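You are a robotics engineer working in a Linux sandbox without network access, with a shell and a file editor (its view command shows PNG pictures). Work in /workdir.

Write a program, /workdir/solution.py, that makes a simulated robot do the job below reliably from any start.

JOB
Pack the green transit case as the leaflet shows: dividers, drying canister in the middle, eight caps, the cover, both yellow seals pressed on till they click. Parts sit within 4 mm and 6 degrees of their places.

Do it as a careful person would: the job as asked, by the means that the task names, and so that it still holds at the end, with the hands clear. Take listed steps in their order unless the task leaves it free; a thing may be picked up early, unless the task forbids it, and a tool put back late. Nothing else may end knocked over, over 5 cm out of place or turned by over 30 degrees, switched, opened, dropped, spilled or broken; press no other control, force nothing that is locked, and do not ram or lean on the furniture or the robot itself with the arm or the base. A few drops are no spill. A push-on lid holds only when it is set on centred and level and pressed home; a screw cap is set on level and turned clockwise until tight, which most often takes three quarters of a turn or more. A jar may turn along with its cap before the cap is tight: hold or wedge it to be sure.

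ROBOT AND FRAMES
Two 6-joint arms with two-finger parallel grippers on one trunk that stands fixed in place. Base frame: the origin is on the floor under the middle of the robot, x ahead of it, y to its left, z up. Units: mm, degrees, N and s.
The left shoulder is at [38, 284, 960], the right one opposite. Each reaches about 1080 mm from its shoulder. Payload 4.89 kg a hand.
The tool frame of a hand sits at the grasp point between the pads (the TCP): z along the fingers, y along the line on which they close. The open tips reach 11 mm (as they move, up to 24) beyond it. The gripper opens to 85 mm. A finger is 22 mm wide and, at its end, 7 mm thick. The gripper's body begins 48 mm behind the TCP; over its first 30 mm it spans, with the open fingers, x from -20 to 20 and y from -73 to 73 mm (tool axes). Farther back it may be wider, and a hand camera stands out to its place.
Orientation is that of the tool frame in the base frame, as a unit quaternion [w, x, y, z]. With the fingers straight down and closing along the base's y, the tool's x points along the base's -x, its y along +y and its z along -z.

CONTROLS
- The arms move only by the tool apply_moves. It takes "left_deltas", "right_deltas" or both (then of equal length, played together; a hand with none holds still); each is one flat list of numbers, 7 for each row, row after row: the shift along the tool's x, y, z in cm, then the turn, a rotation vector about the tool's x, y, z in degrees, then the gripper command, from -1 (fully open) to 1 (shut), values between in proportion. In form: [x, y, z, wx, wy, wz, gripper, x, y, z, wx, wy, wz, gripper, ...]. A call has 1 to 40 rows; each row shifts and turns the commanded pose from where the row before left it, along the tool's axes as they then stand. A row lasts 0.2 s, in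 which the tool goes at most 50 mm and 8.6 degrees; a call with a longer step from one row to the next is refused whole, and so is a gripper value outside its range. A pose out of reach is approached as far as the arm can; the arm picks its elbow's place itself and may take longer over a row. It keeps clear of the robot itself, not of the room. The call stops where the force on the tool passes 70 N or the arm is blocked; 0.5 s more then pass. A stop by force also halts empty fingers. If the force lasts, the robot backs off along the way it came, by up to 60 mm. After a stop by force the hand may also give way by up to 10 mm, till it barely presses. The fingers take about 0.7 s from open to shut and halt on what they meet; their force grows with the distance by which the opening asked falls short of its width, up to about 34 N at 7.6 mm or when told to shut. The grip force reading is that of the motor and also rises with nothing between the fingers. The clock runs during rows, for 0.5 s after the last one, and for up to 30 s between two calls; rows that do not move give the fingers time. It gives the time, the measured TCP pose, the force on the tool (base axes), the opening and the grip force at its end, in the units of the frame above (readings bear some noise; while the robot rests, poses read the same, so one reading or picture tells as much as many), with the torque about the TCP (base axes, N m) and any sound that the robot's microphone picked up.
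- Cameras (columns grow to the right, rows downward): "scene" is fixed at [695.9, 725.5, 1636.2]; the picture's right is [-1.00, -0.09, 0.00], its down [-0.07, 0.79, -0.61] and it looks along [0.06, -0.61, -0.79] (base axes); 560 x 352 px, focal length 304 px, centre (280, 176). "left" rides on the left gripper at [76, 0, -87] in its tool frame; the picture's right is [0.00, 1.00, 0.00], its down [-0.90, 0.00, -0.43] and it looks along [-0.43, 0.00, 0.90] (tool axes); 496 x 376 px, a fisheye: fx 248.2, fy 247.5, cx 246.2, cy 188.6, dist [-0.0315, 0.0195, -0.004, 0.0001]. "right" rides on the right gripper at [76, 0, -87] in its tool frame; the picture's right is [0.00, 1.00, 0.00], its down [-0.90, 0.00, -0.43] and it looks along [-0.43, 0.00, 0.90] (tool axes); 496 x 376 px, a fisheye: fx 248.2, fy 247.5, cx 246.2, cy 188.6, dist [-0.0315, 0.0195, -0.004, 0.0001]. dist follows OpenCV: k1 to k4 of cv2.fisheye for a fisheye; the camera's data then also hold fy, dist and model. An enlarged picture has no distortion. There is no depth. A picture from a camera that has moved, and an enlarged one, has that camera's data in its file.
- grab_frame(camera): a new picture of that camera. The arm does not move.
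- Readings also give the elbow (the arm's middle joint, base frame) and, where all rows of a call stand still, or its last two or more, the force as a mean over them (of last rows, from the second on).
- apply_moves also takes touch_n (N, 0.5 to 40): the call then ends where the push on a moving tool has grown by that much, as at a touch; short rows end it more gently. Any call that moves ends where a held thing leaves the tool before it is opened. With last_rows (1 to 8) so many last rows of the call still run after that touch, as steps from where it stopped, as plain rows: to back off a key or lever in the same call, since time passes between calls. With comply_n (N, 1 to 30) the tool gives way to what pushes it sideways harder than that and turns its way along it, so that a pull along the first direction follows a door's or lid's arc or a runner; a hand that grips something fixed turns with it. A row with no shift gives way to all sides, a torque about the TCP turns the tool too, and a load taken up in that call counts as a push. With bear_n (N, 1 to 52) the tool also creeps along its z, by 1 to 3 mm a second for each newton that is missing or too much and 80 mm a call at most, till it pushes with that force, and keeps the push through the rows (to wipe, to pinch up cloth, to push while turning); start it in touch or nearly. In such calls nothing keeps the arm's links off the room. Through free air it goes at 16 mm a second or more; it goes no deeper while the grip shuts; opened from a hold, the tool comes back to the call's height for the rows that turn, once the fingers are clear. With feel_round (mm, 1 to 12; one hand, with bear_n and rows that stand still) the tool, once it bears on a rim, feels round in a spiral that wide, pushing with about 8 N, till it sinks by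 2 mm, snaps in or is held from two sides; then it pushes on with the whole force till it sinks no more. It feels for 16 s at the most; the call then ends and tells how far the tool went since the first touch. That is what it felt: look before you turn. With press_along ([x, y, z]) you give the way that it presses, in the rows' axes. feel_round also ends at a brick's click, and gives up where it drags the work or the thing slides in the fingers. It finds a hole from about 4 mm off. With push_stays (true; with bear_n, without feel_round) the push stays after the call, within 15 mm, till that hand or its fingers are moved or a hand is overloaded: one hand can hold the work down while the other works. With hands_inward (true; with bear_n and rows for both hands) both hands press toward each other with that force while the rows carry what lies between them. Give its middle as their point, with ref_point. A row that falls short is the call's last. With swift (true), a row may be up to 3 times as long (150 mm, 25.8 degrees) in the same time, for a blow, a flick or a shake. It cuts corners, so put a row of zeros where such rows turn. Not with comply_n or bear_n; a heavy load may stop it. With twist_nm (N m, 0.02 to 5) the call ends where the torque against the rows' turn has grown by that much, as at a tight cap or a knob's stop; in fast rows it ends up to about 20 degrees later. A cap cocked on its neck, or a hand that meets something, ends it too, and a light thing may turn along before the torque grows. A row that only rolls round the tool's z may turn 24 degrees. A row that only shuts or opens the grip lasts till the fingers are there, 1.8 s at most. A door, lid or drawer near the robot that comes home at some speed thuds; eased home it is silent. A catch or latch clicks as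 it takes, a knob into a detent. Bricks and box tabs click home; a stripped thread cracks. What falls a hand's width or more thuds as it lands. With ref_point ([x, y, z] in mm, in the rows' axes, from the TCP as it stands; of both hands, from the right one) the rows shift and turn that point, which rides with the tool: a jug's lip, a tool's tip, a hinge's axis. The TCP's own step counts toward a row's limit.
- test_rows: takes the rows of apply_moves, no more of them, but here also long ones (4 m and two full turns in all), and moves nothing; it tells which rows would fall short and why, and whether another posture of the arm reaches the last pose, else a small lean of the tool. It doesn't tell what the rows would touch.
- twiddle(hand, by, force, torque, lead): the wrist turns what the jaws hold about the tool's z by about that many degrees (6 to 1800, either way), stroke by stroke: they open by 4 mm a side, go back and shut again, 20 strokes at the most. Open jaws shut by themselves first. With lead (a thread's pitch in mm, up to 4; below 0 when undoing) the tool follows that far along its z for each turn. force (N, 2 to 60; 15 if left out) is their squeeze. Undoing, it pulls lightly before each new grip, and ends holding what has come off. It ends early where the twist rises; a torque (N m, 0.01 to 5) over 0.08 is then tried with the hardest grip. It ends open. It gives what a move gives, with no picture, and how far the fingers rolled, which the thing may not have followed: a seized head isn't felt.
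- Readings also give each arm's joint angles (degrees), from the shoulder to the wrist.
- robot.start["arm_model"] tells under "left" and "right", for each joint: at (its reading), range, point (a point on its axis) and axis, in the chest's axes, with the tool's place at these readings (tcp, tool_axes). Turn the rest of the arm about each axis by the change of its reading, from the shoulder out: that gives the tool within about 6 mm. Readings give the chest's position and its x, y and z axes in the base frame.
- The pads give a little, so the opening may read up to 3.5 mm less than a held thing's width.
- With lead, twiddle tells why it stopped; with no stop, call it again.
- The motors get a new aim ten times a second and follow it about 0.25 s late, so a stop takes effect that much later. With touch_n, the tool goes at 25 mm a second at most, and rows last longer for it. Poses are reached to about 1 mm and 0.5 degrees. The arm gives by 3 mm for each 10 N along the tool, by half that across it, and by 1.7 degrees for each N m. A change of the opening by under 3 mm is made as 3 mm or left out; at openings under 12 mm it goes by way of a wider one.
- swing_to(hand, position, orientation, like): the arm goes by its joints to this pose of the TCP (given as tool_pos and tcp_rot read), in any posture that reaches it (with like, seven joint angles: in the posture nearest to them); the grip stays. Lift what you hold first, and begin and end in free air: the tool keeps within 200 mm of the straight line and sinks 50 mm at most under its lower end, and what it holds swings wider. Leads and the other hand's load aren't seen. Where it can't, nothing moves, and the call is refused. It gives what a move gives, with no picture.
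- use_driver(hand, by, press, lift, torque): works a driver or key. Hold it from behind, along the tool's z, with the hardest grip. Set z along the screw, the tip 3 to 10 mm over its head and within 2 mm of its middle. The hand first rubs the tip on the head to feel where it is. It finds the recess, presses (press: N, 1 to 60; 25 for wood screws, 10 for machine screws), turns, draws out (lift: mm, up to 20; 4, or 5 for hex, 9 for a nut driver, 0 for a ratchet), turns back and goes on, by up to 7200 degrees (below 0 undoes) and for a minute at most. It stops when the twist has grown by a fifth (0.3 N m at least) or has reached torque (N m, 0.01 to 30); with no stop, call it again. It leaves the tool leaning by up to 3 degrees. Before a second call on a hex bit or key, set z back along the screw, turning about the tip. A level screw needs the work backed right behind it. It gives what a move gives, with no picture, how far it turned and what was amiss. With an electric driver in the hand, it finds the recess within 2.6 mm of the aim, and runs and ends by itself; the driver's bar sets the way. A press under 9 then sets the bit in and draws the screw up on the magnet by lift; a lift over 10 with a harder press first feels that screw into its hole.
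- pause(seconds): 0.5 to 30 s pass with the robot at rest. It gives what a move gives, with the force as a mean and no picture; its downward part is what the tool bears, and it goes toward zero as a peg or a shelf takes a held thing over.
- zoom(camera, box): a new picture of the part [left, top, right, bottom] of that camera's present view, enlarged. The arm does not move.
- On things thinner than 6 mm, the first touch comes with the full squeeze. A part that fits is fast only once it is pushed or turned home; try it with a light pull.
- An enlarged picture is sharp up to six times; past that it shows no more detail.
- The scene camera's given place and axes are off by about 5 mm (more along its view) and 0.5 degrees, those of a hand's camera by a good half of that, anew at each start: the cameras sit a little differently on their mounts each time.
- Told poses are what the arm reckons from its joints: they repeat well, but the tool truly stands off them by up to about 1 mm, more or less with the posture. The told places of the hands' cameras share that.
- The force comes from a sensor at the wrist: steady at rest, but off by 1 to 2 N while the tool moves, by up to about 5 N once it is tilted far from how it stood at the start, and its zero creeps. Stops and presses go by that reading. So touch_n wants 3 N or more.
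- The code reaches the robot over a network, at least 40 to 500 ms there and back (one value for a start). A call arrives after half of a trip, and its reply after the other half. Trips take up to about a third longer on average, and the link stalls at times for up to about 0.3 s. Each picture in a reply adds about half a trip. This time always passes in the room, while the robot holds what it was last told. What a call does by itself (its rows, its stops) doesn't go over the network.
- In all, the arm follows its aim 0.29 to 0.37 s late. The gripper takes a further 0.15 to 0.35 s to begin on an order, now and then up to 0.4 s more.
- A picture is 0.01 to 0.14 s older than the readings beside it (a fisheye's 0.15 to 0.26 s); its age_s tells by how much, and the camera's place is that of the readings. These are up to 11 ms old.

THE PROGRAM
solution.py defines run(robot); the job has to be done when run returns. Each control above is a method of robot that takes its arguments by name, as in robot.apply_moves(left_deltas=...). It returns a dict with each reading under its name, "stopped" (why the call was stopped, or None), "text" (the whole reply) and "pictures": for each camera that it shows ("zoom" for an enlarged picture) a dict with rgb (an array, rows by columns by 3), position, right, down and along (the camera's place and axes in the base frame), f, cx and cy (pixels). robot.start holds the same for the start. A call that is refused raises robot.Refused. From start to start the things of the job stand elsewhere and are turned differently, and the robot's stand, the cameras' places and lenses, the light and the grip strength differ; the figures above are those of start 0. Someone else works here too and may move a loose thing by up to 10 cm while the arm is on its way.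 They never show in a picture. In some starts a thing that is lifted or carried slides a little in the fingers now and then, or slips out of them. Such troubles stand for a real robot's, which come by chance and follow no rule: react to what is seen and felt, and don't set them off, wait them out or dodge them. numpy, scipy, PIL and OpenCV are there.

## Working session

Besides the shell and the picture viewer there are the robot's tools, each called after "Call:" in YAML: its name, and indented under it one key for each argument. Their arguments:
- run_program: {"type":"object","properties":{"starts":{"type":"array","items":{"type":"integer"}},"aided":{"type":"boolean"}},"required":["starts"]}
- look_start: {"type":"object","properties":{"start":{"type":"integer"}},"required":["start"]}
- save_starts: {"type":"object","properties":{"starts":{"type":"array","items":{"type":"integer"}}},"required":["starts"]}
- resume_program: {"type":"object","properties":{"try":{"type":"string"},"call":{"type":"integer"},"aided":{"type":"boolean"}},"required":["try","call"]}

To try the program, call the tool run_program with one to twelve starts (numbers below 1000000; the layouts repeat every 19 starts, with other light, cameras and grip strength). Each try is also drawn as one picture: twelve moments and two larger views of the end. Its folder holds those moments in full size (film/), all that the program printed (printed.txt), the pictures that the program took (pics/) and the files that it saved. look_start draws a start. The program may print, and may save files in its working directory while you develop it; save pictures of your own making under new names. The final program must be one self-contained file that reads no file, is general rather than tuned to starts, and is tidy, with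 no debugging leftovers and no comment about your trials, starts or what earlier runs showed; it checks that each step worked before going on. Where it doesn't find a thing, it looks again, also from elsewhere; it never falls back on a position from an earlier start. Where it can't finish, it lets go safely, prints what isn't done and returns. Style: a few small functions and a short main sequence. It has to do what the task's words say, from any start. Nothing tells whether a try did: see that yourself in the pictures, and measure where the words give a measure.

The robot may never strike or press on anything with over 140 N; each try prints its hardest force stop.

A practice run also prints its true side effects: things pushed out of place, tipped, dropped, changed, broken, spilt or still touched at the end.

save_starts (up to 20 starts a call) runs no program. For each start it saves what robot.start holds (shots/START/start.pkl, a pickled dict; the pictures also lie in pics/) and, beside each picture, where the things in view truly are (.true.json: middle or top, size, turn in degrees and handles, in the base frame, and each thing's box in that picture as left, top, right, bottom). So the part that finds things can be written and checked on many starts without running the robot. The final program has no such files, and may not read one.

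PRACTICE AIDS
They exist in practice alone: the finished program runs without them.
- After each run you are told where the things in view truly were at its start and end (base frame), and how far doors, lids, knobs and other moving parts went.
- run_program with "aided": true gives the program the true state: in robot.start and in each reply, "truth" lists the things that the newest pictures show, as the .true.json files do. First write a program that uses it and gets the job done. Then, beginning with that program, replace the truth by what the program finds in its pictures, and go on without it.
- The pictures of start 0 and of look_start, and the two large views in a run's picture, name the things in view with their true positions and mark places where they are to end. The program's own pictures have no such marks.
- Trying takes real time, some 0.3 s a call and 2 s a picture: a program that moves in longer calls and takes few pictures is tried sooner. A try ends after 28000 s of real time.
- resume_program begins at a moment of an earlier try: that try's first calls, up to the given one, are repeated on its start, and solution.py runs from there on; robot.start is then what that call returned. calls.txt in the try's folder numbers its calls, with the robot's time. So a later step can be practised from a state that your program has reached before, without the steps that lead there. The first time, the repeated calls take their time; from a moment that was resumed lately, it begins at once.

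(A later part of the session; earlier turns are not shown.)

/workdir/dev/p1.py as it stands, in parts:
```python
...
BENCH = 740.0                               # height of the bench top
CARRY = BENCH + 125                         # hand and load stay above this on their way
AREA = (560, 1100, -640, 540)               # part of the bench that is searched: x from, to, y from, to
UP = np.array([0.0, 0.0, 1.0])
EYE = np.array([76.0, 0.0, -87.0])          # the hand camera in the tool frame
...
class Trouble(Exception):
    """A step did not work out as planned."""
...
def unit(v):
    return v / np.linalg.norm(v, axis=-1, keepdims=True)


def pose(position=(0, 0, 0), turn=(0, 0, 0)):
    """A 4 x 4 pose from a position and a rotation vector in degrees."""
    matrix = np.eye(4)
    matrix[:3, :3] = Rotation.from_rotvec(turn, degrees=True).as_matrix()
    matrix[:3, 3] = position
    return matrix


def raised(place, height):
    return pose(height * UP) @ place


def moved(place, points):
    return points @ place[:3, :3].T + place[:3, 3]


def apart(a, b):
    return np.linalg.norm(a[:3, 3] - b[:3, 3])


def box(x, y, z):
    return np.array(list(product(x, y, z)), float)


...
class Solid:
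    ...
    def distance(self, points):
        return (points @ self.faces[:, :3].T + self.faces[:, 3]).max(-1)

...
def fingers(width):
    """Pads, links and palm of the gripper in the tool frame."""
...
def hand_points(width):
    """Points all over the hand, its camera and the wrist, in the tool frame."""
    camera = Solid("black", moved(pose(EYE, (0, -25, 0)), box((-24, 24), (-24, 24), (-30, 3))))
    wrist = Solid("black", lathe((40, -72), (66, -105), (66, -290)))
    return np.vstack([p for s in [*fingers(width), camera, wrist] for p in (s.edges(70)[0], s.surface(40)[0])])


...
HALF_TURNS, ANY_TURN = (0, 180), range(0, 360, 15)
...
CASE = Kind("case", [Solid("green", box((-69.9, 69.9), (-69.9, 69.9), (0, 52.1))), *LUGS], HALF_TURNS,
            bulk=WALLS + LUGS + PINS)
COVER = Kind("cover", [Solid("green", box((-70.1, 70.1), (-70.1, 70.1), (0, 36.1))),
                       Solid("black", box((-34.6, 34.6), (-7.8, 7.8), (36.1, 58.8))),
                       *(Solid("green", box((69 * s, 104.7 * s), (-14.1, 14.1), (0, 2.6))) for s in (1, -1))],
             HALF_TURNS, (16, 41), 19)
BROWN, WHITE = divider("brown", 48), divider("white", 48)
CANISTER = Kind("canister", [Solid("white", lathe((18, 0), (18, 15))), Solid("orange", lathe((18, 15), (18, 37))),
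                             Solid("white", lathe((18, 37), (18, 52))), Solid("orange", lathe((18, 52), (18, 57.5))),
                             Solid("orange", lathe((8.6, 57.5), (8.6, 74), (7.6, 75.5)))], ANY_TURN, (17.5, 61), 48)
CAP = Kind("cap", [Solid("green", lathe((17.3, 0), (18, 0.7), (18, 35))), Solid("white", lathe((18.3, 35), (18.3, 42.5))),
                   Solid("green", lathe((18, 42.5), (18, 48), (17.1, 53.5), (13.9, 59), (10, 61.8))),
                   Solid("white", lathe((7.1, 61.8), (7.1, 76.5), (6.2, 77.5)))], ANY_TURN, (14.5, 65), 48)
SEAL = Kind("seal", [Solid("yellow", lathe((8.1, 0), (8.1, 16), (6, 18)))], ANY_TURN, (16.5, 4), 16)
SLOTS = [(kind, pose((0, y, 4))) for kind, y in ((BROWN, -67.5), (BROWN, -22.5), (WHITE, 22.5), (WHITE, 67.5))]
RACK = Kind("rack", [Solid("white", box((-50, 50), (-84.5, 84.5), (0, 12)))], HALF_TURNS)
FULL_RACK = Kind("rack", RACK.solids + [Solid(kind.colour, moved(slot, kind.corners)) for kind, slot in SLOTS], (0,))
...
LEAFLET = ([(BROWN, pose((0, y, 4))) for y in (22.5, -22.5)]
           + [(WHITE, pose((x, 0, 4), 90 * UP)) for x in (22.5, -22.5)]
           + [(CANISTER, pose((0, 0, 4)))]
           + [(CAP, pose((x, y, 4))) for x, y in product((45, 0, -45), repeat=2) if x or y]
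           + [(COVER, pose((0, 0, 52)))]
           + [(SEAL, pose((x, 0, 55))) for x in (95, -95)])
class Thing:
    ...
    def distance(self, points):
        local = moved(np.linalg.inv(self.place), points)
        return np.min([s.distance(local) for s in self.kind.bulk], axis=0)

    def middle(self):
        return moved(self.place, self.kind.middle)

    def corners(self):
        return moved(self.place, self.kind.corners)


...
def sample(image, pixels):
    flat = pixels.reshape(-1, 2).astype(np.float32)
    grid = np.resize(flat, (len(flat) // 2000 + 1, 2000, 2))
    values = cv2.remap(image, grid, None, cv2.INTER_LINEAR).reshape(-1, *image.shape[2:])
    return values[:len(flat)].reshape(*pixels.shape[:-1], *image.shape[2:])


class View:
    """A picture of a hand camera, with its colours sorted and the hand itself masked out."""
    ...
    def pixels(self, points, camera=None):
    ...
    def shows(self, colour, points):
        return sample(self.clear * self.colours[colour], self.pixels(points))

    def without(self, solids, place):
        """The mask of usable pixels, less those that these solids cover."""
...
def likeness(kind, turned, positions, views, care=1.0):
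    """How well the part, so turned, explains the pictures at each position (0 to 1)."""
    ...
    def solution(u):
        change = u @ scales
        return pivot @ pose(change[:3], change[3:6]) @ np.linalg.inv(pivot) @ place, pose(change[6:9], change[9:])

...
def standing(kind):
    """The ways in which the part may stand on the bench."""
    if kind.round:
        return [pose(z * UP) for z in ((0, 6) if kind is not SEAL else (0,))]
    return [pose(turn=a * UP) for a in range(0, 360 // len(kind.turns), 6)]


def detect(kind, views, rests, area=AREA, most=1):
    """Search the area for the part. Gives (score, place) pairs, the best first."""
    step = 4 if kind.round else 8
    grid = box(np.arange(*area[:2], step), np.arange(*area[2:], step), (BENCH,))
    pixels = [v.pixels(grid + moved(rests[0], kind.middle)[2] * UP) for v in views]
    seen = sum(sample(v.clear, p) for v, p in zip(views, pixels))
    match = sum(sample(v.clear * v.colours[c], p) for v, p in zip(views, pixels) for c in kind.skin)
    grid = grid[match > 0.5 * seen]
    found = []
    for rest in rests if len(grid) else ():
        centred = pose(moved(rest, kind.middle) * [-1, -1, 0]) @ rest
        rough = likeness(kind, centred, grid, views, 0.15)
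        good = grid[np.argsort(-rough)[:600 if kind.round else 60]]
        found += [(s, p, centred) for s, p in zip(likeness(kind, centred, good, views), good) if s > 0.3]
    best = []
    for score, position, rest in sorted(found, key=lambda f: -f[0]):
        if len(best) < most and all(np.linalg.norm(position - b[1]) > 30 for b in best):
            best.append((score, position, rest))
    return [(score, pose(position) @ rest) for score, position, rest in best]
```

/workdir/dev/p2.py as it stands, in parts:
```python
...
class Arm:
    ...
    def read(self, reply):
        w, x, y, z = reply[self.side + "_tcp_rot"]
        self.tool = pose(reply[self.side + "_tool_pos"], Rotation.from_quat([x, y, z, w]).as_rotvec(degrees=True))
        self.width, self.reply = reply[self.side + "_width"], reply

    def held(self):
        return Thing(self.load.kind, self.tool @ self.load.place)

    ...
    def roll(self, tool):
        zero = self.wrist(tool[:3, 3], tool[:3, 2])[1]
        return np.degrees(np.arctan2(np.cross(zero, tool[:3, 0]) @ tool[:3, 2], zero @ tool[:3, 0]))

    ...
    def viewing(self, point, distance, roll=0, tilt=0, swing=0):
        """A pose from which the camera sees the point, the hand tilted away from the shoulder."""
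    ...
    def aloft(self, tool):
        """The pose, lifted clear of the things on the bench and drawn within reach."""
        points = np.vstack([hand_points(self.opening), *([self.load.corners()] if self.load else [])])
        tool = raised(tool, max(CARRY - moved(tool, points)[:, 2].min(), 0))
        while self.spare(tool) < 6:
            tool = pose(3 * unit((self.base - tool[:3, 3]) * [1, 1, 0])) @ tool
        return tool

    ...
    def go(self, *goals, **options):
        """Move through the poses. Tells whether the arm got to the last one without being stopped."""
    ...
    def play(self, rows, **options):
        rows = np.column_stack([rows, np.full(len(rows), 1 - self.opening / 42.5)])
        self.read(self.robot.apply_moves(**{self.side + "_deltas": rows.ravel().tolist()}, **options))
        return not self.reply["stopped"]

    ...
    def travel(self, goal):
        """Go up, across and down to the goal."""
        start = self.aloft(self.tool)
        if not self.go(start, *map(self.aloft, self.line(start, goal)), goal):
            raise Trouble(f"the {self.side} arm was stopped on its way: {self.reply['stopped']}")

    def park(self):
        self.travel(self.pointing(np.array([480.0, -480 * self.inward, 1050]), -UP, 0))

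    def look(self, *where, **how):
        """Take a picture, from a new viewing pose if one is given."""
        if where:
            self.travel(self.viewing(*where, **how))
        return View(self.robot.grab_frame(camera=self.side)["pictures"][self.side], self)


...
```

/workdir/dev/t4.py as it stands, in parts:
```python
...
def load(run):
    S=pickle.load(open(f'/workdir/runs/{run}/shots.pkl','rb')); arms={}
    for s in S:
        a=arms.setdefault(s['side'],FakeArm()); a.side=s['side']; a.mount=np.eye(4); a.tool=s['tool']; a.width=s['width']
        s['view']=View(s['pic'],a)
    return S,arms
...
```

```bash
cd /workdir/dev; python3 - <<'E'
s=open('p1.py').read()
i=s.index('def detect(')
s=s[:i]+'''def detect(kind, views, rests, known, most):
    """The likeliest places of the part, away from the known things."""
    step = 4 if kind.round else 8
    grid = box(range(*AREA[:2], step), range(*AREA[2:], step), (BENCH,))
    middles = grid + moved(rests[0], kind.middle)[2] * UP
    seen = sum(sample(v.clear, v.pixels(middles)) for v in views)
    grid = grid[sum(v.shows(c, middles) for v in views for c in kind.skin) > 0.5 * seen]
    for thing in known:
        local = moved(np.linalg.inv(thing.place), grid + 10 * UP)
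        grid = grid[np.min([s.distance(local) for s in thing.kind.solids], axis=0) > 4]
    found, best = [], []
    for rest in rests if len(grid) else ():
        centred = pose(moved(rest, kind.middle) * [-1, -1, 0]) @ rest
        good = grid[np.argsort(-likeness(kind, centred, grid, views, 0.15))[:600 if kind.round else 60]]
        found += [(s, p, centred) for s, p in zip(likeness(kind, centred, good, views), good) if s > 0.3]
    for _, position, rest in sorted(found, key=lambda f: -f[0]):
        if len(best) < most and all(np.linalg.norm(position - other) > 20 for other, _ in best):
            best.append((position, rest))
    return [pose(position) @ rest for position, rest in best]


def best_fits(kind, places, views, count=1):
    """Fit the part at each of the places and keep those that agree with the pictures, the best first."""
    fits = [fit(kind, place, views, [5, 5, 0, 0, 0, 0 if kind.round else 4], (8, 5, 3, 2)) for place in places]
    found = []
    for place, quality in sorted(fits, key=lambda f: -f[1]):
        if quality > 0.3 and all(apart(place, t.place) > kind.corners[:, 1].max() * 1.8 for t in found):
            found.append(Thing(kind, place))
    return found[:count]


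def find(kind, views, known, count=1):
    return best_fits(kind, detect(kind, views, standing(kind), known, 2 * count + 2), views, count)
'''
open('p1.py','w').write(s)
E
cat > p3.py <<'E'


# ---------------------------------------------------------------- the job

class Packer:
    def __init__(self, robot):
        self.arms = [Arm(robot, "right"), Arm(robot, "left")]
        self.case = self.rack = None
        self.loose, self.packed, self.views = [], [], []

    def contents(self):
        return [Thing(kind, self.case.place @ seat) for kind, seat in self.packed]

    def things(self):
        return [self.case, self.rack, *self.contents(), *self.loose]

    def other(self, arm):
        return self.arms[arm is self.arms[0]]

    def survey(self):
        """Picture the whole bench."""
        self.views = []
        for arm in self.arms:
            for y in (50, 260, 470):
                self.views.append(arm.look(np.array([790, -arm.inward * y, BENCH]), 460))
            arm.park()

    def calibrate(self):
        """Work out how each camera sits on its hand, from pictures of the case taken all round."""
        for arm in self.arms:
            views = [arm.look(self.case.middle(), 240, roll, 22) for roll in (-100, -10, 80, 165)]
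            arm.park()
            for _ in range(2):
                self.case.place, quality = fit(CASE, self.case.place, views + [v for v in self.views if v.arm is arm],
                                               [3, 3, 0, 0, 0, 3], calibrate=arm)
            if quality < 0.45:
                raise Trouble("the case does not look the same from all sides")

    def take_stock(self):
        covers = find(COVER, self.views, [])
        self.case = find(CASE, self.views, covers)[0]
        self.calibrate()
        self.loose = find(COVER, self.views, [self.case])
        places = detect(RACK, self.views, standing(RACK), [self.case, *self.loose], 3)
        rack = best_fits(FULL_RACK, [p @ pose(turn=a * UP) for p in places for a in HALF_TURNS], self.views)[0]
        self.rack = Thing(RACK, rack.place)
        self.loose += [Thing(kind, rack.place @ slot) for kind, slot in SLOTS]
        for kind, count in ((CANISTER, 1), (CAP, 8), (SEAL, 2)):
            self.loose += find(kind, self.views, self.things(), count)

    def fetch(self, kind, seat):
        """Pick up a part of this kind. Gives the arm and the seat, turned to suit the hand."""
        thing = min((t for t in self.loose if t.kind is kind), key=lambda t: apart(t.place, self.case.place))
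        others = [t for t in self.things() if t is not thing]
        arm, hold, thing.place, goal = plan(self.arms, thing, Thing(kind, self.case.place @ seat), others, self.views)
        if self.other(arm).tool[0, 3] > 500:
            self.other(arm).park()
        arm.opening = kind.grip[0] + 22
        tool = thing.place @ hold
        arm.travel(tool @ pose((0, 0, (CARRY - BENCH - kind.grip[1]) / tool[2, 2])))
        thing.place, quality = fit(kind, thing.place, [arm.look()], [3, 3, 0, 0, 0, 0 if kind.round else 2])
        if quality < 0.25:
            raise Trouble(f"the {kind.name} is not where it was")
        tool = thing.place @ hold
        if not (arm.go(tool @ pose((0, 0, -25)), touch_n=6) and arm.go(tool, touch_n=6)):
            raise Trouble(f"the hand touched something on its way down to the {kind.name}")
        arm.grip(0)
        if not -4.5 < arm.width - kind.grip[0] < 3:
            raise Trouble(f"the fingers did not close on the {kind.name}")
        self.loose.remove(thing)
        arm.load = Thing(kind, np.linalg.inv(arm.tool) @ thing.place)
        return arm, np.linalg.inv(self.case.place) @ goal

    def watch(self, arm, seat):
        """Bring the other hand's camera to where it sees the held part and the case from the side."""
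        helper, place = self.other(arm), self.case.place @ seat
        point = place[:3, 3] + arm.load.kind.mouth * UP
        hand = moved(arm.tool, hand_points(0))

        def merit(tool):
            room = np.linalg.norm(moved(tool, hand_points(85))[::4, None] - hand[::4], axis=2).min()
            return min(room, 90) + 70 * min(abs(unit(moved(tool, EYE) - point) @ place[:3, 1]), 0.6)

        helper.opening = 85
        helper.travel(max((helper.viewing(point, 310, roll, 55, swing)
                           for swing in (0, -20, 20, -40, 40) for roll in (-110, 110)), key=merit))

    def measure(self, arm, helper=None):
        """Update the places of the case and of the part in the hand."""
        own, kind = arm.look(), arm.load.kind
        views = [own]

        def fit_case(views, slack=(2, 2, 0, 0, 0, 1.5)):
            return fit(CASE, self.case.place, views, slack, hiders=[arm.held(), *self.contents()])

        def fit_load(views, slack=(3, 0.4, 3, 0.5, 4, 0.5)):
            return fit(kind, arm.held().place, views, slack, pivot=arm.tool @ pose((0, 0, 14)))

        if helper:
            side, anchor = helper.look(), fit_load if kind is COVER else fit_case
            side.clear = side.without(fingers(arm.width), arm.tool)
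            side.told = anchor([own])[0] @ np.linalg.inv(anchor([side], (2, 2, 2, 0.3, 0.5, 0.5))[0]) @ side.told
            views.append(side)
        place, quality = fit_load(views)
        arm.load.place = np.linalg.inv(arm.tool) @ place
        self.case.place, case_quality = fit_case(views)
        return quality, case_quality

    def put(self, arm, seat):
        kind = arm.load.kind

        def above(height):
            return raised(self.case.place @ seat @ np.linalg.inv(arm.load.place), height)

        arm.travel(arm.aloft(above(0)))
        self.measure(arm)
        arm.go(above(kind.mouth + 22), touch_n=6)
        helper = self.other(arm) if kind in (BROWN, WHITE, COVER) else None
        if helper:
            self.watch(arm, seat)
        self.measure(arm, helper)
        arm.go(above(kind.mouth + 8), touch_n=6)
        self.measure(arm, helper)
        heights = np.r_[np.arange(kind.mouth + 4, kind.mouth - 6, -1.2), np.arange(kind.mouth - 6, 4, -4), np.arange(4, -2, -1.2)]
        arm.go(*map(above, heights), touch_n=5)
        if kind is SEAL:
            arm.play(np.zeros((12, 6)), bear_n=28, press_along=(-UP @ arm.tool[:3, :3]).tolist())
        if arm.tool[2, 3] - above(0)[2, 3] > 3:
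            print("stuck", kind.name, round(arm.tool[2, 3] - above(0)[2, 3], 1))
        arm.grip(kind.grip[0] + 12)
        arm.load = None
        arm.go(arm.aloft(arm.tool))
        self.packed.append((kind, seat))


def run(robot):
    packer = Packer(robot)
    for arm in packer.arms:
        arm.park()
    packer.survey()
    packer.take_stock()
    for kind, seat in LEAFLET:
        packer.put(*packer.fetch(kind, seat))
    for arm in packer.arms:
        arm.park()
E
cat > wrap.py <<'E'


# ======================= DEV ONLY
import pickle, time, traceback, sys, functools
np.set_printoptions(precision=1, suppress=True, linewidth=200)
LOG = []; STATE = dict(n=0, t=0, truth=[], pics=0)
def log(*a): LOG.append('%d t%.0f ' % (STATE['n'], STATE['t']) + ' '.join(str(x) for x in a))
def show(T): return np.r_[T[:3, 3], Rotation.from_matrix(T[:3, :3]).as_euler('xyz', degrees=True)]
NAME = {CASE: 'transit case', COVER: 'transit case cover', BROWN: 'brown divider', WHITE: 'white divider', CAP: 'white-banded cap', CANISTER: 'drying canister', SEAL: 'yellow seal'}
def vs_truth(kind, place):
    c = moved(place, kind.middle); L = [t for t in STATE['truth'] if t['name'] == NAME.get(kind)]
    if not L: return ''
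    t = min(L, key=lambda t: np.linalg.norm(np.array(t['centre']) - c))
    d = c - t['centre']
    if kind is CASE: d[2] = 0
    return 'err %s yaw %s tilt %s' % (d, t['yaw'], t['tilt'])
class Spy:
    def __init__(s, r): s.r = r; s.start = r.start; s.Refused = r.Refused; STATE['truth'] = r.start.get('truth', [])
    def __getattr__(s, name):
        def f(**k):
            r = getattr(s.r, name)(**k); STATE['n'] += 1; STATE['t'] = r.get('t', STATE['t'])
            if r.get('truth'): STATE['truth'] = r['truth']
            if name != 'grab_frame':
                side = 'left' if 'left_deltas' in k else 'right'
                o = {a: b for a, b in k.items() if 'deltas' not in a}
                extra = [w for w in r['text'].replace('\n', '. ').split('. ') if any(x in w for x in ('sound', 'click', 'thud', 'short', 'reach', 'heard', 'slid', 'felt', 'left the'))]
                if o or r['stopped'] or extra:
                    log('   ', side[0], o, np.array(r[side + '_tool_pos']), 'F', np.array(r[side + '_contact_force']), 'M', r[side + '_torque'], 'w', r[side + '_width'], (r['stopped'] or '')[:70], extra or '')
            return r
        return f
VIEWS = []; FITS = []
_vi = View.__init__
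def vi(self, picture, arm, *a, **k):
    _vi(self, picture, arm, *a, **k); self.id = len(VIEWS)
    VIEWS.append(dict(n=STATE['n'], pic=picture, side=arm.side, tool=arm.tool, width=arm.width, truth=STATE['truth']))
View.__init__ = vi
_fit = fit
def fit(kind, place, views, slack, *a, **k):
    T, q = _fit(kind, place, views, slack, *a, **k)
    FITS.append(dict(n=STATE['n'], kind=[n for n, v in globals().items() if v is kind][0], start=place, end=T, q=q, slack=slack, a=a, pivot=k.get('pivot'),
                     views=[(v.id, v.told, v.arm.mount) for v in views], hiders=[([n for n, v in globals().items() if v is t.kind][0], t.place) for t in k.get('hiders', ())]))
    if len(views) < 3 or k.get('calibrate'):
        log('  fit#%d' % (len(FITS) - 1), kind.name, [v.id for v in views], 'q%.2f' % q, 'd', show(np.linalg.inv(place) @ T), 'yaw%.1f' % show(T)[5], vs_truth(kind, T))
    return T, q
_plan = plan
def plan(arms, thing, *a, **k):
    r = _plan(arms, thing, *a, **k); arm, hold, src, goal = r[:4]
    log('PLAN', thing.kind.name, thing.place[:3, 3], arm.side, 'tilt', round(np.degrees(np.arctan2(hold[0, 2], -hold[2, 2]))), 'roll', round(arm.roll(src @ hold)), round(arm.roll(goal @ hold)), 'to', goal[:3, 3])
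    return r
_ti = Trouble.__init__
def ti(self, *a): _ti(self, *a); log('TROUBLE', *a)
Trouble.__init__ = ti
_ts = Packer.take_stock
def ts(self, *a, **k):
    try: return _ts(self, *a, **k)
    finally:
        for t in self.loose: log(' stock', t.kind.name, show(t.place), vs_truth(t.kind, t.place))
Packer.take_stock = ts
_grip = Arm.grip
def grip(self, o):
    _grip(self, o); log('  grip', o, 'w', self.width, 'F', np.array(self.reply[self.side + '_contact_force']), ('held z %.1f' % self.held().place[2, 3]) if self.load else '')
Arm.grip = grip
_run = run
def run(robot):
    t0 = time.process_time()
    try: _run(Spy(robot))
    except Exception: log(traceback.format_exc()); print(traceback.format_exc()[-300:])
    finally:
        log('cpu', round(time.process_time() - t0))
        open('log.txt', 'w').write('\n'.join(LOG) + '\n'); pickle.dump(dict(views=VIEWS, fits=FITS), open('data.pkl', 'wb'))
E
cat > mk.sh <<'E'
#!/bin/bash
cd /workdir/dev; cat p1.py p2.py p3.py > sol.py
if [ "$1" = final ]; then cp sol.py ../solution.py; else cat sol.py wrap.py > ../solution.py; fi
python3 -c "import sys; sys.path.insert(0,'/workdir'); import solution" && wc -l sol.py
E
chmod +x mk.sh; ./mk.sh
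```

```text
707 sol.py
```

Call:
run_program:
  starts: [1,4,7]
  aided: true

```text
start 1: the program ran to its end; ended at 572 s after 224 calls; force stops 0; side effects: none; picture: runs/007_start1/film.png
truly, at the start (base frame, mm): transit case middle [770.0, -30.0, 775.0], turned -102.0 degrees; brown divider middle [658.0, 175.0, 767.0], turned -90.0 degrees; brown divider middle [703.0, 175.0, 767.0], turned -90.0 degrees; white divider middle [748.0, 175.0, 767.0], turned -90.0 degrees; white divider middle [792.0, 175.0, 767.0], turned -90.0 degrees; white-banded cap middle [665.0, -208.0, 785.0], turned -90.0 degrees; white-banded cap middle [606.0, -186.0, 779.0], turned -77.0 degrees; white-banded cap middle [632.0, -56.0, 779.0], turned -39.0 degrees; white-banded cap middle [748.0, -488.0, 779.0], turned -43.0 degrees; white-banded cap middle [997.0, -291.0, 779.0], turned -80.0 degrees; white-banded cap middle [791.0, -271.0, 785.0], turned -90.0 degrees; white-banded cap middle [905.0, -19.0, 779.0], turned 173.0 degrees; white-banded cap middle [906.0, -121.0, 779.0], turned 113.0 degrees; drying canister middle [669.0, -409.0, 778.0], turned -165.0 degrees; transit case cover middle [866.0, 386.0, 770.0], turned 57.0 degrees; yellow seal middle [832.0, -402.0, 749.0], turned 4.0 degrees
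truly, at the end (base frame, mm): transit case middle [770.0, -30.0, 775.0], turned -102.0 degrees; brown divider middle [793.0, -35.0, 769.0], turned -102.0 degrees; brown divider middle [748.0, -26.0, 769.0], turned -102.0 degrees; white divider middle [766.0, -52.0, 769.0], turned -11.0 degrees; white divider middle [775.0, -8.0, 769.0], turned -12.0 degrees; white-banded cap middle [725.0, -20.0, 785.0], turned 18.0 degrees; white-banded cap middle [815.0, -39.0, 785.0], turned -87.0 degrees; white-banded cap middle [782.0, 14.0, 785.0], turned -21.0 degrees; white-banded cap middle [714.0, -567.0, 758.0], turned 10.0 degrees; white-banded cap middle [760.0, -75.0, 785.0], turned -61.0 degrees; white-banded cap middle [719.0, -65.0, 785.0], turned 3.0 degrees; white-banded cap middle [738.0, 25.0, 785.0], turned 176.0 degrees; white-banded cap middle [823.0, 5.0, 785.0], turned 101.0 degrees; drying canister middle [770.0, -30.0, 784.0], turned -132.0 degrees; transit case cover middle [866.0, 386.0, 770.0], turned 57.0 degrees; yellow seal middle [832.0, -402.0, 749.0], turned 4.0 degrees
stuck brown divider 11.0
stuck white divider 5.4
stuck cap 4.0
stuck cap 7.6
stuck cap 6.3
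stuck cap 4.9
^^^^^
  File "solution.py", line 495, in travel
    raise Trouble(f"the {self.side} arm was stopped on its way: {self.reply['stopped']}")
<run_path>.Trouble: the right arm was stopped on its way: stopped in row 6 (right hand): the held thing left the tool; the commanded pose is now the measured one

start 4: the program ran to its end; ended at 622 s after 240 calls; force stops 0; side effects: none; picture: runs/007_start4/film.png
truly, at the start (base frame, mm): transit case middle [892.0, -47.0, 775.0], turned -88.0 degrees; brown divider middle [757.0, 175.0, 767.0], turned -90.0 degrees; brown divider middle [802.0, 175.0, 767.0], turned -90.0 degrees; white divider middle [847.0, 175.0, 767.0], turned -90.0 degrees; white divider middle [892.0, 175.0, 767.0], turned -90.0 degrees; white-banded cap middle [750.0, -126.0, 779.0], turned 53.0 degrees; white-banded cap middle [757.0, -418.0, 779.0], turned 134.0 degrees; white-banded cap middle [867.0, -379.0, 779.0], turned 17.0 degrees; white-banded cap middle [946.0, -357.0, 779.0], turned 114.0 degrees; white-banded cap middle [892.0, -208.0, 785.0], turned -90.0 degrees; white-banded cap middle [1056.0, -250.0, 779.0], turned 166.0 degrees; white-banded cap middle [972.0, 100.0, 779.0], turned 89.0 degrees; white-banded cap middle [1029.0, -96.0, 779.0], turned -90.0 degrees; drying canister middle [859.0, -491.0, 778.0], turned 7.0 degrees; transit case cover middle [944.0, 407.0, 770.0], turned -177.0 degrees; yellow seal middle [747.0, -46.0, 749.0], turned 115.0 degrees
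truly, at the end (base frame, mm): transit case middle [892.0, -47.0, 775.0], turned -88.0 degrees; brown divider middle [915.0, -46.0, 769.0], turned -88.0 degrees; brown divider middle [870.0, -48.0, 769.0], turned -88.0 degrees; white divider middle [893.0, -69.0, 769.0], turned 2.0 degrees; white divider middle [892.0, -24.0, 769.0], turned 2.0 degrees; white-banded cap middle [935.0, 0.0, 785.0], turned -4.0 degrees; white-banded cap middle [938.0, -91.0, 785.0], turned 166.0 degrees; white-banded cap middle [894.0, -93.0, 785.0], turned 34.0 degrees; white-banded cap middle [849.0, -94.0, 785.0], turned 132.0 degrees; white-banded cap middle [889.0, -2.0, 785.0], turned -43.0 degrees; white-banded cap middle [937.0, -46.0, 785.0], turned 169.0 degrees; white-banded cap middle [845.0, -48.0, 785.0], turned 77.0 degrees; white-banded cap middle [847.0, -2.0, 785.0], turned -88.0 degrees; drying canister middle [892.0, -48.0, 784.0], turned 40.0 degrees; transit case cover middle [901.0, 460.0, 770.0], turned -178.0 degrees; yellow seal middle [747.0, -46.0, 749.0], turned 115.0 degrees
stuck cap 4.2
stuck cap 4.7
stuck cap 7.9
stuck cap 6.6
stuck cap 5.4
^^^^^^^^^^
  File "solution.py", line 705, in run
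    packer.put(*packer.fetch(kind, seat))
                ~~~~~~~~~~~~^^^^^^^^^^^^
  File "solution.py", line 631, in fetch
    raise Trouble(f"the fingers did not close on the {kind.name}")
<run_path>.Trouble: the fingers did not close on the cover

start 7: the program ran to its end; ended at 295 s after 105 calls; force stops 0; side effects: none; picture: runs/007_start7/film.png
truly, at the start (base frame, mm): transit case middle [785.0, -30.0, 775.0], turned -90.0 degrees; brown divider middle [657.0, 175.0, 767.0], turned -90.0 degrees; brown divider middle [702.0, 175.0, 767.0], turned -90.0 degrees; white divider middle [747.0, 175.0, 767.0], turned -90.0 degrees; white divider middle [792.0, 175.0, 767.0], turned -90.0 degrees; white-banded cap middle [727.0, -499.0, 779.0], turned -110.0 degrees; white-banded cap middle [708.0, -361.0, 779.0], turned -124.0 degrees; white-banded cap middle [896.0, -134.0, 779.0], turned 99.0 degrees; white-banded cap middle [922.0, -13.0, 779.0], turned 152.0 degrees; white-banded cap middle [940.0, -246.0, 779.0], turned 29.0 degrees; white-banded cap middle [1034.0, -252.0, 779.0], turned 88.0 degrees; white-banded cap middle [900.0, 97.0, 779.0], turned -108.0 degrees; white-banded cap middle [869.0, -373.0, 779.0], turned 95.0 degrees; drying canister middle [853.0, -457.0, 778.0], turned 37.0 degrees; transit case cover middle [796.0, 391.0, 770.0], turned 156.0 degrees; yellow seal middle [922.0, -426.0, 749.0], turned 161.0 degrees
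truly, at the end (base frame, mm): transit case middle [785.0, -30.0, 775.0], turned -90.0 degrees; brown divider middle [808.0, -31.0, 769.0], turned -90.0 degrees; brown divider middle [763.0, -31.0, 769.0], turned -90.0 degrees; white divider middle [784.0, -54.0, 769.0], turned 0.0 degrees; white divider middle [786.0, -9.0, 769.0], turned 0.0 degrees; white-banded cap middle [727.0, -499.0, 779.0], turned -110.0 degrees; white-banded cap middle [708.0, -361.0, 779.0], turned -124.0 degrees; white-banded cap middle [896.0, -134.0, 779.0], turned 99.0 degrees; white-banded cap middle [922.0, -13.0, 779.0], turned 152.0 degrees; white-banded cap middle [940.0, -246.0, 779.0], turned 29.0 degrees; white-banded cap middle [1034.0, -252.0, 779.0], turned 88.0 degrees; white-banded cap middle [900.0, 97.0, 779.0], turned -108.0 degrees; white-banded cap middle [869.0, -373.0, 779.0], turned 95.0 degrees; drying canister middle [853.0, -457.0, 778.0], turned 37.0 degrees; transit case cover middle [796.0, 391.0, 770.0], turned 156.0 degrees; yellow seal middle [922.0, -426.0, 749.0], turned 161.0 degrees
on.py", line 705, in run
    packer.put(*packer.fetch(kind, seat))
                ~~~~~~~~~~~~^^^^^^^^^^^^
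  File "solution.py", line 615, in fetch
    thing = min((t for t in self.loose if t.kind is kind), key=lambda t: apart(t.place, self.case.place))
ValueError: min() iterable argument is empty
```

```bash
cd /workdir; cut -c1-210 runs/007_start1/log.txt | head -120
```

```text
25 t67   fit#8 case [6, 7, 8, 9, 0, 1, 2] q0.90 d [-3.8 -2.4  0.   0.   0.  -0. ] yaw78.1 err [ 1.5 -0.5  0. ] yaw -102.0 tilt 0
25 t67   fit#9 case [6, 7, 8, 9, 0, 1, 2] q0.90 d [ 0.  0.  0.  0.  0. -0.] yaw78.1 err [ 1.5 -0.5  0. ] yaw -102.0 tilt 0
34 t93   fit#10 case [10, 11, 12, 13, 3, 4, 5] q0.91 d [-0.2  1.1  0.   0.   0.  -0. ] yaw78.1 err [ 0.4 -0.5  0. ] yaw -102.0 tilt 0
34 t93   fit#11 case [10, 11, 12, 13, 3, 4, 5] q0.91 d [ 0.  0.  0.  0.  0. -0.] yaw78.1 err [ 0.4 -0.5  0. ] yaw -102.0 tilt 0
34 t93  stock cover [866.  384.6 740.    0.    0.   57.4] err [-0.  -1.4 -0.6] yaw 57.0 tilt 0
34 t93  stock brown divider [658.4 174.4 744.    0.    0.  -90.1] err [ 0.4 -0.6  0. ] yaw -90.0 tilt 0
34 t93  stock brown divider [703.4 174.3 744.    0.    0.  -90.1] err [ 0.4 -0.7  0. ] yaw -90.0 tilt 0
34 t93  stock white divider [748.4 174.2 744.    0.    0.  -90.1] err [ 0.4 -0.8  0. ] yaw -90.0 tilt 0
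34 t93  stock white divider [793.4 174.1 744.    0.    0.  -90.1] err [ 1.4 -0.9  0. ] yaw -90.0 tilt 0
34 t93  stock canister [ 670.7 -408.3  740.     0.     0.     0. ] err [ 1.7  0.7 -0.2] yaw -165.0 tilt 0
34 t93  stock cap [ 996.7 -290.1  740.     0.     0.     0. ] err [-0.3  0.9 -0.2] yaw -80.0 tilt 0
34 t93  stock cap [ 906.3 -121.1  740.     0.     0.     0. ] err [ 0.3 -0.1 -0.2] yaw 113.0 tilt 0
34 t93  stock cap [905.2 -19.5 740.    0.    0.    0. ] err [ 0.2 -0.5 -0.2] yaw 173.0 tilt 0
34 t93  stock cap [ 749.6 -486.1  740.     0.     0.     0. ] err [ 1.6  1.9 -0.2] yaw -43.0 tilt 0
34 t93  stock cap [633.1 -56.3 740.    0.    0.    0. ] err [ 1.1 -0.3 -0.2] yaw -39.0 tilt 0
34 t93  stock cap [ 607.8 -185.7  740.     0.     0.     0. ] err [ 1.8  0.3 -0.2] yaw -77.0 tilt 0
34 t93  stock cap [ 666.7 -208.2  746.     0.     0.     0. ] err [ 1.7 -0.2 -0.2] yaw -90.0 tilt 0
34 t93  stock cap [ 792.2 -271.5  746.     0.     0.     0. ] err [ 1.2 -0.5 -0.2] yaw -90.0 tilt 0
34 t93  stock seal [ 832.6 -401.   740.     0.     0.     0. ] err [0.6 1.  0. ] yaw 4.0 tilt 0
34 t93  stock seal [ 619.9 -112.9  740.     0.     0.     0. ] err [-212.1  289.1    0. ] yaw 4.0 tilt 0
34 t93 PLAN brown divider [703.4 174.3 744. ] left tilt 0 roll 80 78 to [748.4 -25.9 744. ]
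36 t112   fit#46 brown divider [14] q0.76 d [-1.8 -0.4  0.   0.   0.  -0. ] yaw-90.1 err [0.  1.1 0. ] yaw -90.0 tilt 0
37 t117     l {'touch_n': 6} [702.5 175.8 819.6] F [-0.3 -0.6  0.3] M [0.09, -0.03, 0.01] w 25.2  
38 t120     l {'touch_n': 6} [703.5 176.4 793.9] F [-0.1 -0.2  0.2] M [0.01, -0.03, 0.02] w 25.2  
39 t122   grip 0 w 2.8 F [-0.9  0.2 -0.1] 
41 t125   fit#47 brown divider [15] q0.89 d [ 1.   2.   1.4  1.2 -1.7 -0.4] yaw-102.5 err [1.3 0.  1.4] yaw -102.0 tilt 0
41 t125   fit#48 case [15] q0.97 d [0.5 0.1 0.  0.  0.  0. ] yaw78.1 err [ 0.4 -0.   0. ] yaw -102.0 tilt 0
42 t129     l {'touch_n': 6} [748.2 -25.7 863.2] F [-0.5 -0.3 -0.5] M [0.05, -0.07, 0.0] w 2.8  
45 t133   fit#49 case [16] q0.98 d [-0.1 -0.3  0.   0.   0.  -0. ] yaw78.0 err [ 0.7 -0.2  0. ] yaw -102.0 tilt 0
45 t133   fit#50 case [17] q0.85 d [-0.2 -1.9  0.4 -0.  -0.  -0.1] yaw78.0 err [ 2.2 -0.6  0. ] yaw -102.0 tilt 0
45 t133   fit#51 brown divider [16, 17] q0.94 d [-0.8 -0.  -4.5  0.   1.2  0.2] yaw-101.8 err [ 1.9  0.6 -3. ] yaw -102.0 tilt 2
45 t133   fit#52 case [16, 17] q0.94 d [-0.1 -0.3  0.   0.   0.  -0.1] yaw78.0 err [ 0.7 -0.2  0. ] yaw -102.0 tilt 0
46 t136     l {'touch_n': 6} [748.  -25.2 852.8] F [-0.4 -0.2  0.4] M [0.03, -0.04, 0.02] w 2.8  
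48 t136   fit#53 case [18] q0.97 d [-0.1 -0.1  0.   0.   0.  -0. ] yaw78.0 err [ 0.8 -0.3  0. ] yaw -102.0 tilt 0
48 t136   fit#54 case [19] q0.79 d [-0.  -1.6  0.5 -0.  -0.  -0.1] yaw78.0 err [ 2.2 -0.5  0. ] yaw -102.0 tilt 0
48 t136   fit#55 brown divider [18, 19] q0.94 d [ 0.3 -0.1  0.4  0.   0.2  0.2] yaw-101.7 err [ 1.5  0.2 -2.9] yaw -102.0 tilt 1
48 t136   fit#56 case [18, 19] q0.93 d [-0.1 -0.1  0.   0.   0.  -0. ] yaw78.0 err [ 0.8 -0.3  0. ] yaw -102.0 tilt 0
49 t143     l {'touch_n': 5} [748.5 -24.7 807.7] F [ 1.1 -0.2 -0.6] M [-0.02, 0.0, -0.02] w 2.8 stopped in row 20 (left hand): the force on the tool changed by as muc 
50 t145   grip 15 w 14.8 F [ 0.   0.2 -0.5] held z 755.1
51 t146 PLAN brown divider [658.4 174.4 744. ] left tilt 0 roll 80 79 to [792.8 -35.  744. ]
54 t154   fit#57 brown divider [20] q0.81 d [ 0.  -1.1  0.   0.   0.   0.6] yaw-89.5 err [-0.7 -0.7  0. ] yaw -90.0 tilt 0
55 t159     l {'touch_n': 6} [658.2 174.8 819.6] F [ 0.9  0.  -0.2] M [0.01, 0.12, 0.02] w 24.8  
56 t162     l {'touch_n': 6} [657.6 174.3 794.1] F [-0.3  0.1  0.3] M [-0.01, -0.06, 0.02] w 24.8  
57 t164   grip 0 w 2.8 F [ 0.4 -0.6  0.5] 
59 t167   fit#58 brown divider [21] q0.94 d [-1.2  0.6  2.2 -0.3  1.1 -0.6] yaw-102.1 err [ 0.7 -0.5  1.6] yaw -102.0 tilt 0
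59 t167   fit#59 case [21] q0.90 d [-0.   0.3  0.   0.   0.   0.1] yaw78.1 err [ 0.4 -0.2  0. ] yaw -102.0 tilt 0
60 t171     l {'touch_n': 6} [792.3 -34.5 861.2] F [ 0.8  0.3 -0.8] M [-0.07, 0.1, 0.0] w 2.8  
63 t175   fit#60 case [22] q0.98 d [ 0.  -0.6  0.   0.   0.  -0. ] yaw78.0 err [ 1.  -0.3  0. ] yaw -102.0 tilt 0
63 t175   fit#61 case [23] q0.88 d [ 0.1 -2.  -0.2 -0.  -0.1  0. ] yaw78.1 err [ 2.4 -0.6  0. ] yaw -102.0 tilt 0
63 t175   fit#62 brown divider [22, 23] q0.96 d [ 0.5 -0.4 -3.  -0.4 -1.4  0.2] yaw-102.1 err [ 0.7 -0.2 -1. ] yaw -102.0 tilt 1
63 t175   fit#63 case [22, 23] q0.95 d [ 0.  -0.6  0.   0.   0.  -0. ] yaw78.0 err [ 1.  -0.3  0. ] yaw -102.0 tilt 0
64 t178     l {'touch_n': 6} [792.  -36.2 850.6] F [ 0.4 -0.3  0.3] M [0.03, 0.06, 0.02] w 2.8  
66 t178   fit#64 case [24] q0.96 d [-0.3 -0.1  0.   0.   0.  -0. ] yaw78.0 err [ 1.  -0.7  0. ] yaw -102.0 tilt 0
66 t178   fit#65 case [25] q0.89 d [ 0.2 -1.5 -0.4 -0.  -0.2  0.1] yaw78.1 err [ 2.5 -0.6  0. ] yaw -102.0 tilt 0
66 t178   fit#66 brown divider [24, 25] q0.94 d [ 0.   0.2 -0.3 -0.1 -0.1 -0.1] yaw-102.0 err [ 0.  -0.5 -0.9] yaw -102.0 tilt 1
66 t178   fit#67 case [24, 25] q0.94 d [-0.3 -0.1  0.   0.   0.  -0. ] yaw78.0 err [ 1.  -0.7  0. ] yaw -102.0 tilt 0
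67 t186     l {'touch_n': 5} [792.  -35.9 795.1] F [-0.5  0.2  3.4] M [-0.08, 0.07, -0.03] w 2.8  
68 t188   grip 15 w 14.8 F [ 0.5 -0.1  0.4] held z 742.6
69 t190 PLAN white divider [793.4 174.1 744. ] left tilt 0 roll 82 -10 to [775.7  -8.7 744. ]
72 t197   fit#68 white divider [26] q0.35 d [ 0.2 -0.3  0.   0.   0.   0.1] yaw-90.0 err [ 1.1 -1.1  0. ] yaw -90.0 tilt 0
73 t202     l {'touch_n': 6} [792.8 174.  819.4] F [ 0.6 -0.8  0.2] M [0.1, 0.07, 0.01] w 24.8  
74 t205     l {'touch_n': 6} [793.1 173.9 794. ] F [-0.1  0.2 -0.4] M [-0.04, -0.03, 0.03] w 24.8  
75 t206   grip 0 w 2.8 F [-0.2 -0.1 -0.2] 
77 t211   fit#69 white divider [27] q0.94 d [-0.7  0.   3.  -0.2  0.7 -0.1] yaw-12.2 err [ 0.1 -0.4  2.7] yaw -12.0 tilt 0
77 t211   fit#70 case [27] q0.95 d [0.1 0.6 0.  0.  0.  0.1] yaw78.1 err [ 0.4 -0.4  0. ] yaw -102.0 tilt 0
78 t215     l {'touch_n': 6} [775.6  -9.1 861.4] F [ 0.   0.3 -0.7] M [-0.05, -0.03, 0.0] w 2.8  
81 t221   fit#71 case [28] q0.95 d [ 0.1  0.2  0.   0.   0.  -0. ] yaw78.1 err [ 0.3 -0.3  0. ] yaw -102.0 tilt 0
81 t221   fit#72 case [29] q0.85 d [ 0.8 -1.2  0.7 -0.1  0.1 -0. ] yaw78.1 err [1.7 0.2 0. ] yaw -102.0 tilt 0
81 t221   fit#73 white divider [28, 29] q0.92 d [-0.4 -0.5 -4.6 -0.3 -0.7  0.1] yaw-11.5 err [-0.1 -0.3 -1.3] yaw -11.0 tilt 1
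81 t221   fit#74 case [28, 29] q0.94 d [ 0.1  0.2  0.   0.   0.  -0. ] yaw78.1 err [ 0.2 -0.3  0. ] yaw -102.0 tilt 0
82 t224     l {'touch_n': 6} [776.   -8.3 851.4] F [ 0.2 -0.8 -0.8] M [0.12, 0.0, 0.01] w 2.8  
84 t224   fit#75 case [30] q0.96 d [0.1 0.1 0.  0.  0.  0.1] yaw78.1 err [ 0.2 -0.1  0. ] yaw -102.0 tilt 0
84 t224   fit#76 case [31] q0.90 d [ 0.7 -1.3  0.7 -0.1  0.1  0. ] yaw78.1 err [1.7 0.2 0. ] yaw -102.0 tilt 0
84 t224   fit#77 white divider [30, 31] q0.91 d [ 0.2 -0.3  0.1 -0.6 -0.2 -0.1] yaw-12.3 err [ 0.  -0.1 -1.2] yaw -12.0 tilt 1
84 t224   fit#78 case [30, 31] q0.95 d [0.1 0.1 0.  0.  0.  0.1] yaw78.1 err [ 0.2 -0.1  0. ] yaw -102.0 tilt 0
85 t231     l {'touch_n': 5} [775.6  -9.  801. ] F [ 0.3 -0.4  1.8] M [0.04, 0.08, 0.03] w 2.8 stopped in row 23 (left hand): the force on the tool changed by as muc 
86 t233   grip 15 w 14.8 F [ 0.3 -0.2  1. ] held z 749.4
87 t234 PLAN white divider [748.4 174.2 744. ] left tilt 0 roll 81 -13 to [765.6 -52.1 744. ]
90 t245   fit#79 white divider [32] q0.35 d [-0.3 -0.4  0.   0.   0.   0.2] yaw-89.9 err [ 0.  -0.5  0. ] yaw -90.0 tilt 0
91 t250     l {'touch_n': 6} [748.2 174.5 819.5] F [ 0.5 -0.6 -0.1] M [0.08, 0.04, 0.03] w 24.8  
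92 t253     l {'touch_n': 6} [747.6 174.8 793.6] F [ 0.2 -0.4 -0.3] M [0.04, 0.01, 0.01] w 24.8  
93 t255   grip 0 w 2.8 F [ 0.4 -0.3 -0.5] 
95 t259   fit#80 white divider [33] q0.94 d [-0.7 -0.3  2.6 -0.3  0.9  0.1] yaw-11.9 err [ 0.8 -0.3  3.1] yaw -12.0 tilt 0
95 t259   fit#81 case [33] q0.97 d [-0.5  0.1  0.   0.   0.  -0.1] yaw78.1 err [ 0.  -0.6  0. ] yaw -102.0 tilt 0
96 t263     l {'touch_n': 6} [764.9 -53.2 860.8] F [-0.3 -0.6 -0.3] M [0.07, -0.06, 0.01] w 2.8  
99 t269   fit#82 case [34] q0.96 d [-0.1  0.   0.   0.   0.   0. ] yaw78.1 err [ 0.  -0.7  0. ] yaw -102.0 tilt 0
99 t269   fit#83 case [35] q0.90 d [ 1.  -1.6  0.9 -0.   0.1  0.1] yaw78.2 err [1.8 0.1 0. ] yaw -102.0 tilt 0
99 t269   fit#84 white divider [34, 35] q0.81 d [ 0.2 -0.4 -4.4 -0.3 -0.7  0. ] yaw-11.9 err [ 0.  -0.3 -1.5] yaw -12.0 tilt 1
99 t269   fit#85 case [34, 35] q0.96 d [-0.1  0.   0.   0.   0.   0. ] yaw78.1 err [ 0.  -0.7  0. ] yaw -102.0 tilt 0
100 t273     l {'touch_n': 6} [765.6 -52.7 851.3] F [ 0.2 -0.8  0.2] M [0.1, 0.02, 0.01] w 2.8  
102 t273   fit#86 case [36] q0.96 d [ 0.4 -0.2  0.   0.   0.   0. ] yaw78.1 err [ 0.3 -0.3  0. ] yaw -102.0 tilt 0
102 t273   fit#87 case [37] q0.92 d [ 1.1 -1.6  0.8 -0.   0.   0.1] yaw78.2 err [1.7 0.1 0. ] yaw -102.0 tilt 0
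102 t273   fit#88 white divider [36, 37] q0.90 d [ 0.1 -0.3  0.1 -0.8 -0.3 -0.3] yaw-12.2 err [-0.4 -0.7 -1.9] yaw -12.0 tilt 0
102 t273   fit#89 case [36, 37] q0.96 d [ 0.4 -0.2  0.   0.   0.   0. ] yaw78.1 err [ 0.3 -0.3  0. ] yaw -102.0 tilt 0
103 t280     l {'touch_n': 5} [765.6 -53.1 795.8] F [-0.2 -0.5  2.4] M [0.09, 0.0, 0.02] w 2.8  
104 t282   grip 15 w 14.8 F [ 0.1 -0.7 -0.2] held z 742.8
105 t284 PLAN canister [ 670.7 -408.3  740. ] right tilt 0 roll 3 1 to [770.3 -30.3 744. ]
108 t295   fit#90 canister [38] q0.75 d [-0.5 -1.6  0.   0.   0.  -0. ] yaw-15.0 err [ 0.7 -0.7 -0.2] yaw -165.0 tilt 0
109 t298     r {'touch_n': 6} [ 669.5 -409.6  850.4] F [0.1 0.6 0.6] M [-0.09, 0.01, 0.0] w 40.0  
110 t301     r {'touch_n': 6} [ 669.6 -409.6  824.6] F [0.  0.2 0.4] M [-0.02, 0.0, 0.01] w 40.0  
111 t303   grip 0 w 17.5 F [0.1 0.  0.6] 
113 t307   fit#91 canister [39] q0.79 d [-0.3 -0.6  0.2 -0.3 -0.4 -0. ] yaw18.3 err [ 0.3 -0.8 -0.3] yaw -132.0 tilt 1
113 t307   fit#92 case [39] q0.96 d [-0.2 -1.3  0.   0.   0.   0. ] yaw78.1 err [ 1.5 -0.8  0. ] yaw -102.0 tilt 0
114 t311     r {'touch_n': 6} [771.7 -30.6 898.4] F [ 0.1  0.  -0.2] M [0.0, 0.01, 0.01] w 17.5  
115 t311   fit#93 canister [40] q0.81 d [ 0.3  0.2  0.3  0.  -0.1 -0. ] yaw17.9 err [ 1.2 -0.9 -0. ] yaw -132.0 tilt 1
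115 t311   fit#94 case [40] q0.97 d [ 0.1  0.2  0.   0.   0.  -0.1] yaw78.1 err [ 1.3 -0.7  0. ] yaw -102.0 tilt 0
116 t314     r {'touch_n': 6} [772.2 -30.2 884.4] F [0.3 0.1 0.2] M [0.0, 0.04, -0.01] w 17.5  
117 t314   fit#95 canister [41] q0.82 d [-0.2 -0.1  0.6 -0.1  0.1 -0. ] yaw18.3 err [ 0.7 -0.6  0.6] yaw -132.0 tilt 1
117 t314   fit#96 case [41] q0.96 d [-0.2  0.1  0.   0.   0.   0. ] yaw78.1 err [ 1.2 -0.9  0. ] yaw -102.0 tilt 0
118 t320     r {'touch_n': 5} [771.1 -30.1 830.3] F [0.6 0.  0.9] M [0.02, 0.04, 0.01] w 17.5 stopped in row 25 (right hand): the force on the tool changed by as mu 
119 t322   grip 29.5 w 29.5 F [ 0.  -0.1  0.2] held z 746.7
120 t324 PLAN cap [905.2 -19.5 740. ] right tilt 15 roll 2 6 to [736.5  22.4 744. ]
122 t329   fit#97 cap [42] q0.66 d [ 0.4 -0.6  0.   0.   0.   0. ] yaw15.0 err [ 0.7 -1.  -0.2] yaw 173.0 tilt 0
123 t332     r {'touch_n': 6} [896.6 -22.4 855.1] F [-0.3  0.3  0.5] M [-0.06, -0.02, -0.02] w 36.5  
124 t335     r {'touch_n': 6} [902.2 -20.5 831. ] F [-0.4  0.2  0.4] M [-0.04, -0.04, -0.01] w 36.5  
125 t337   grip 0 w 14.8 F [-0.1 -0.4  0.3] 
127 t340   fit#98 cap [43] q0.69 d [ 2.2  0.3  0.4  0.2 -3.1  0. ] yaw18.2 err [ 0.2 -1.  -0.1] yaw 176.0 tilt 0
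127 t340   fit#99 case [43] q0.91 d [ 0.9 -0.2  0.   0.   0.  -0. ] yaw78.1 err [ 1.6 -0.   0. ] yaw -102.0 tilt 0
128 t344     r {'touch_n': 6} [736.4  23.6 904.9] F [-0.2  0.2 -1.5] M [-0.05, -0.02, 0.0] w 14.8  
129 t344   fit#100 cap [44] q0.71 d [ 0.1 -0.1  0.8 -0.  -0.4  0. ] yaw18.2 err [ 0.3 -0.5  0.5] yaw 176.0 tilt 3
```

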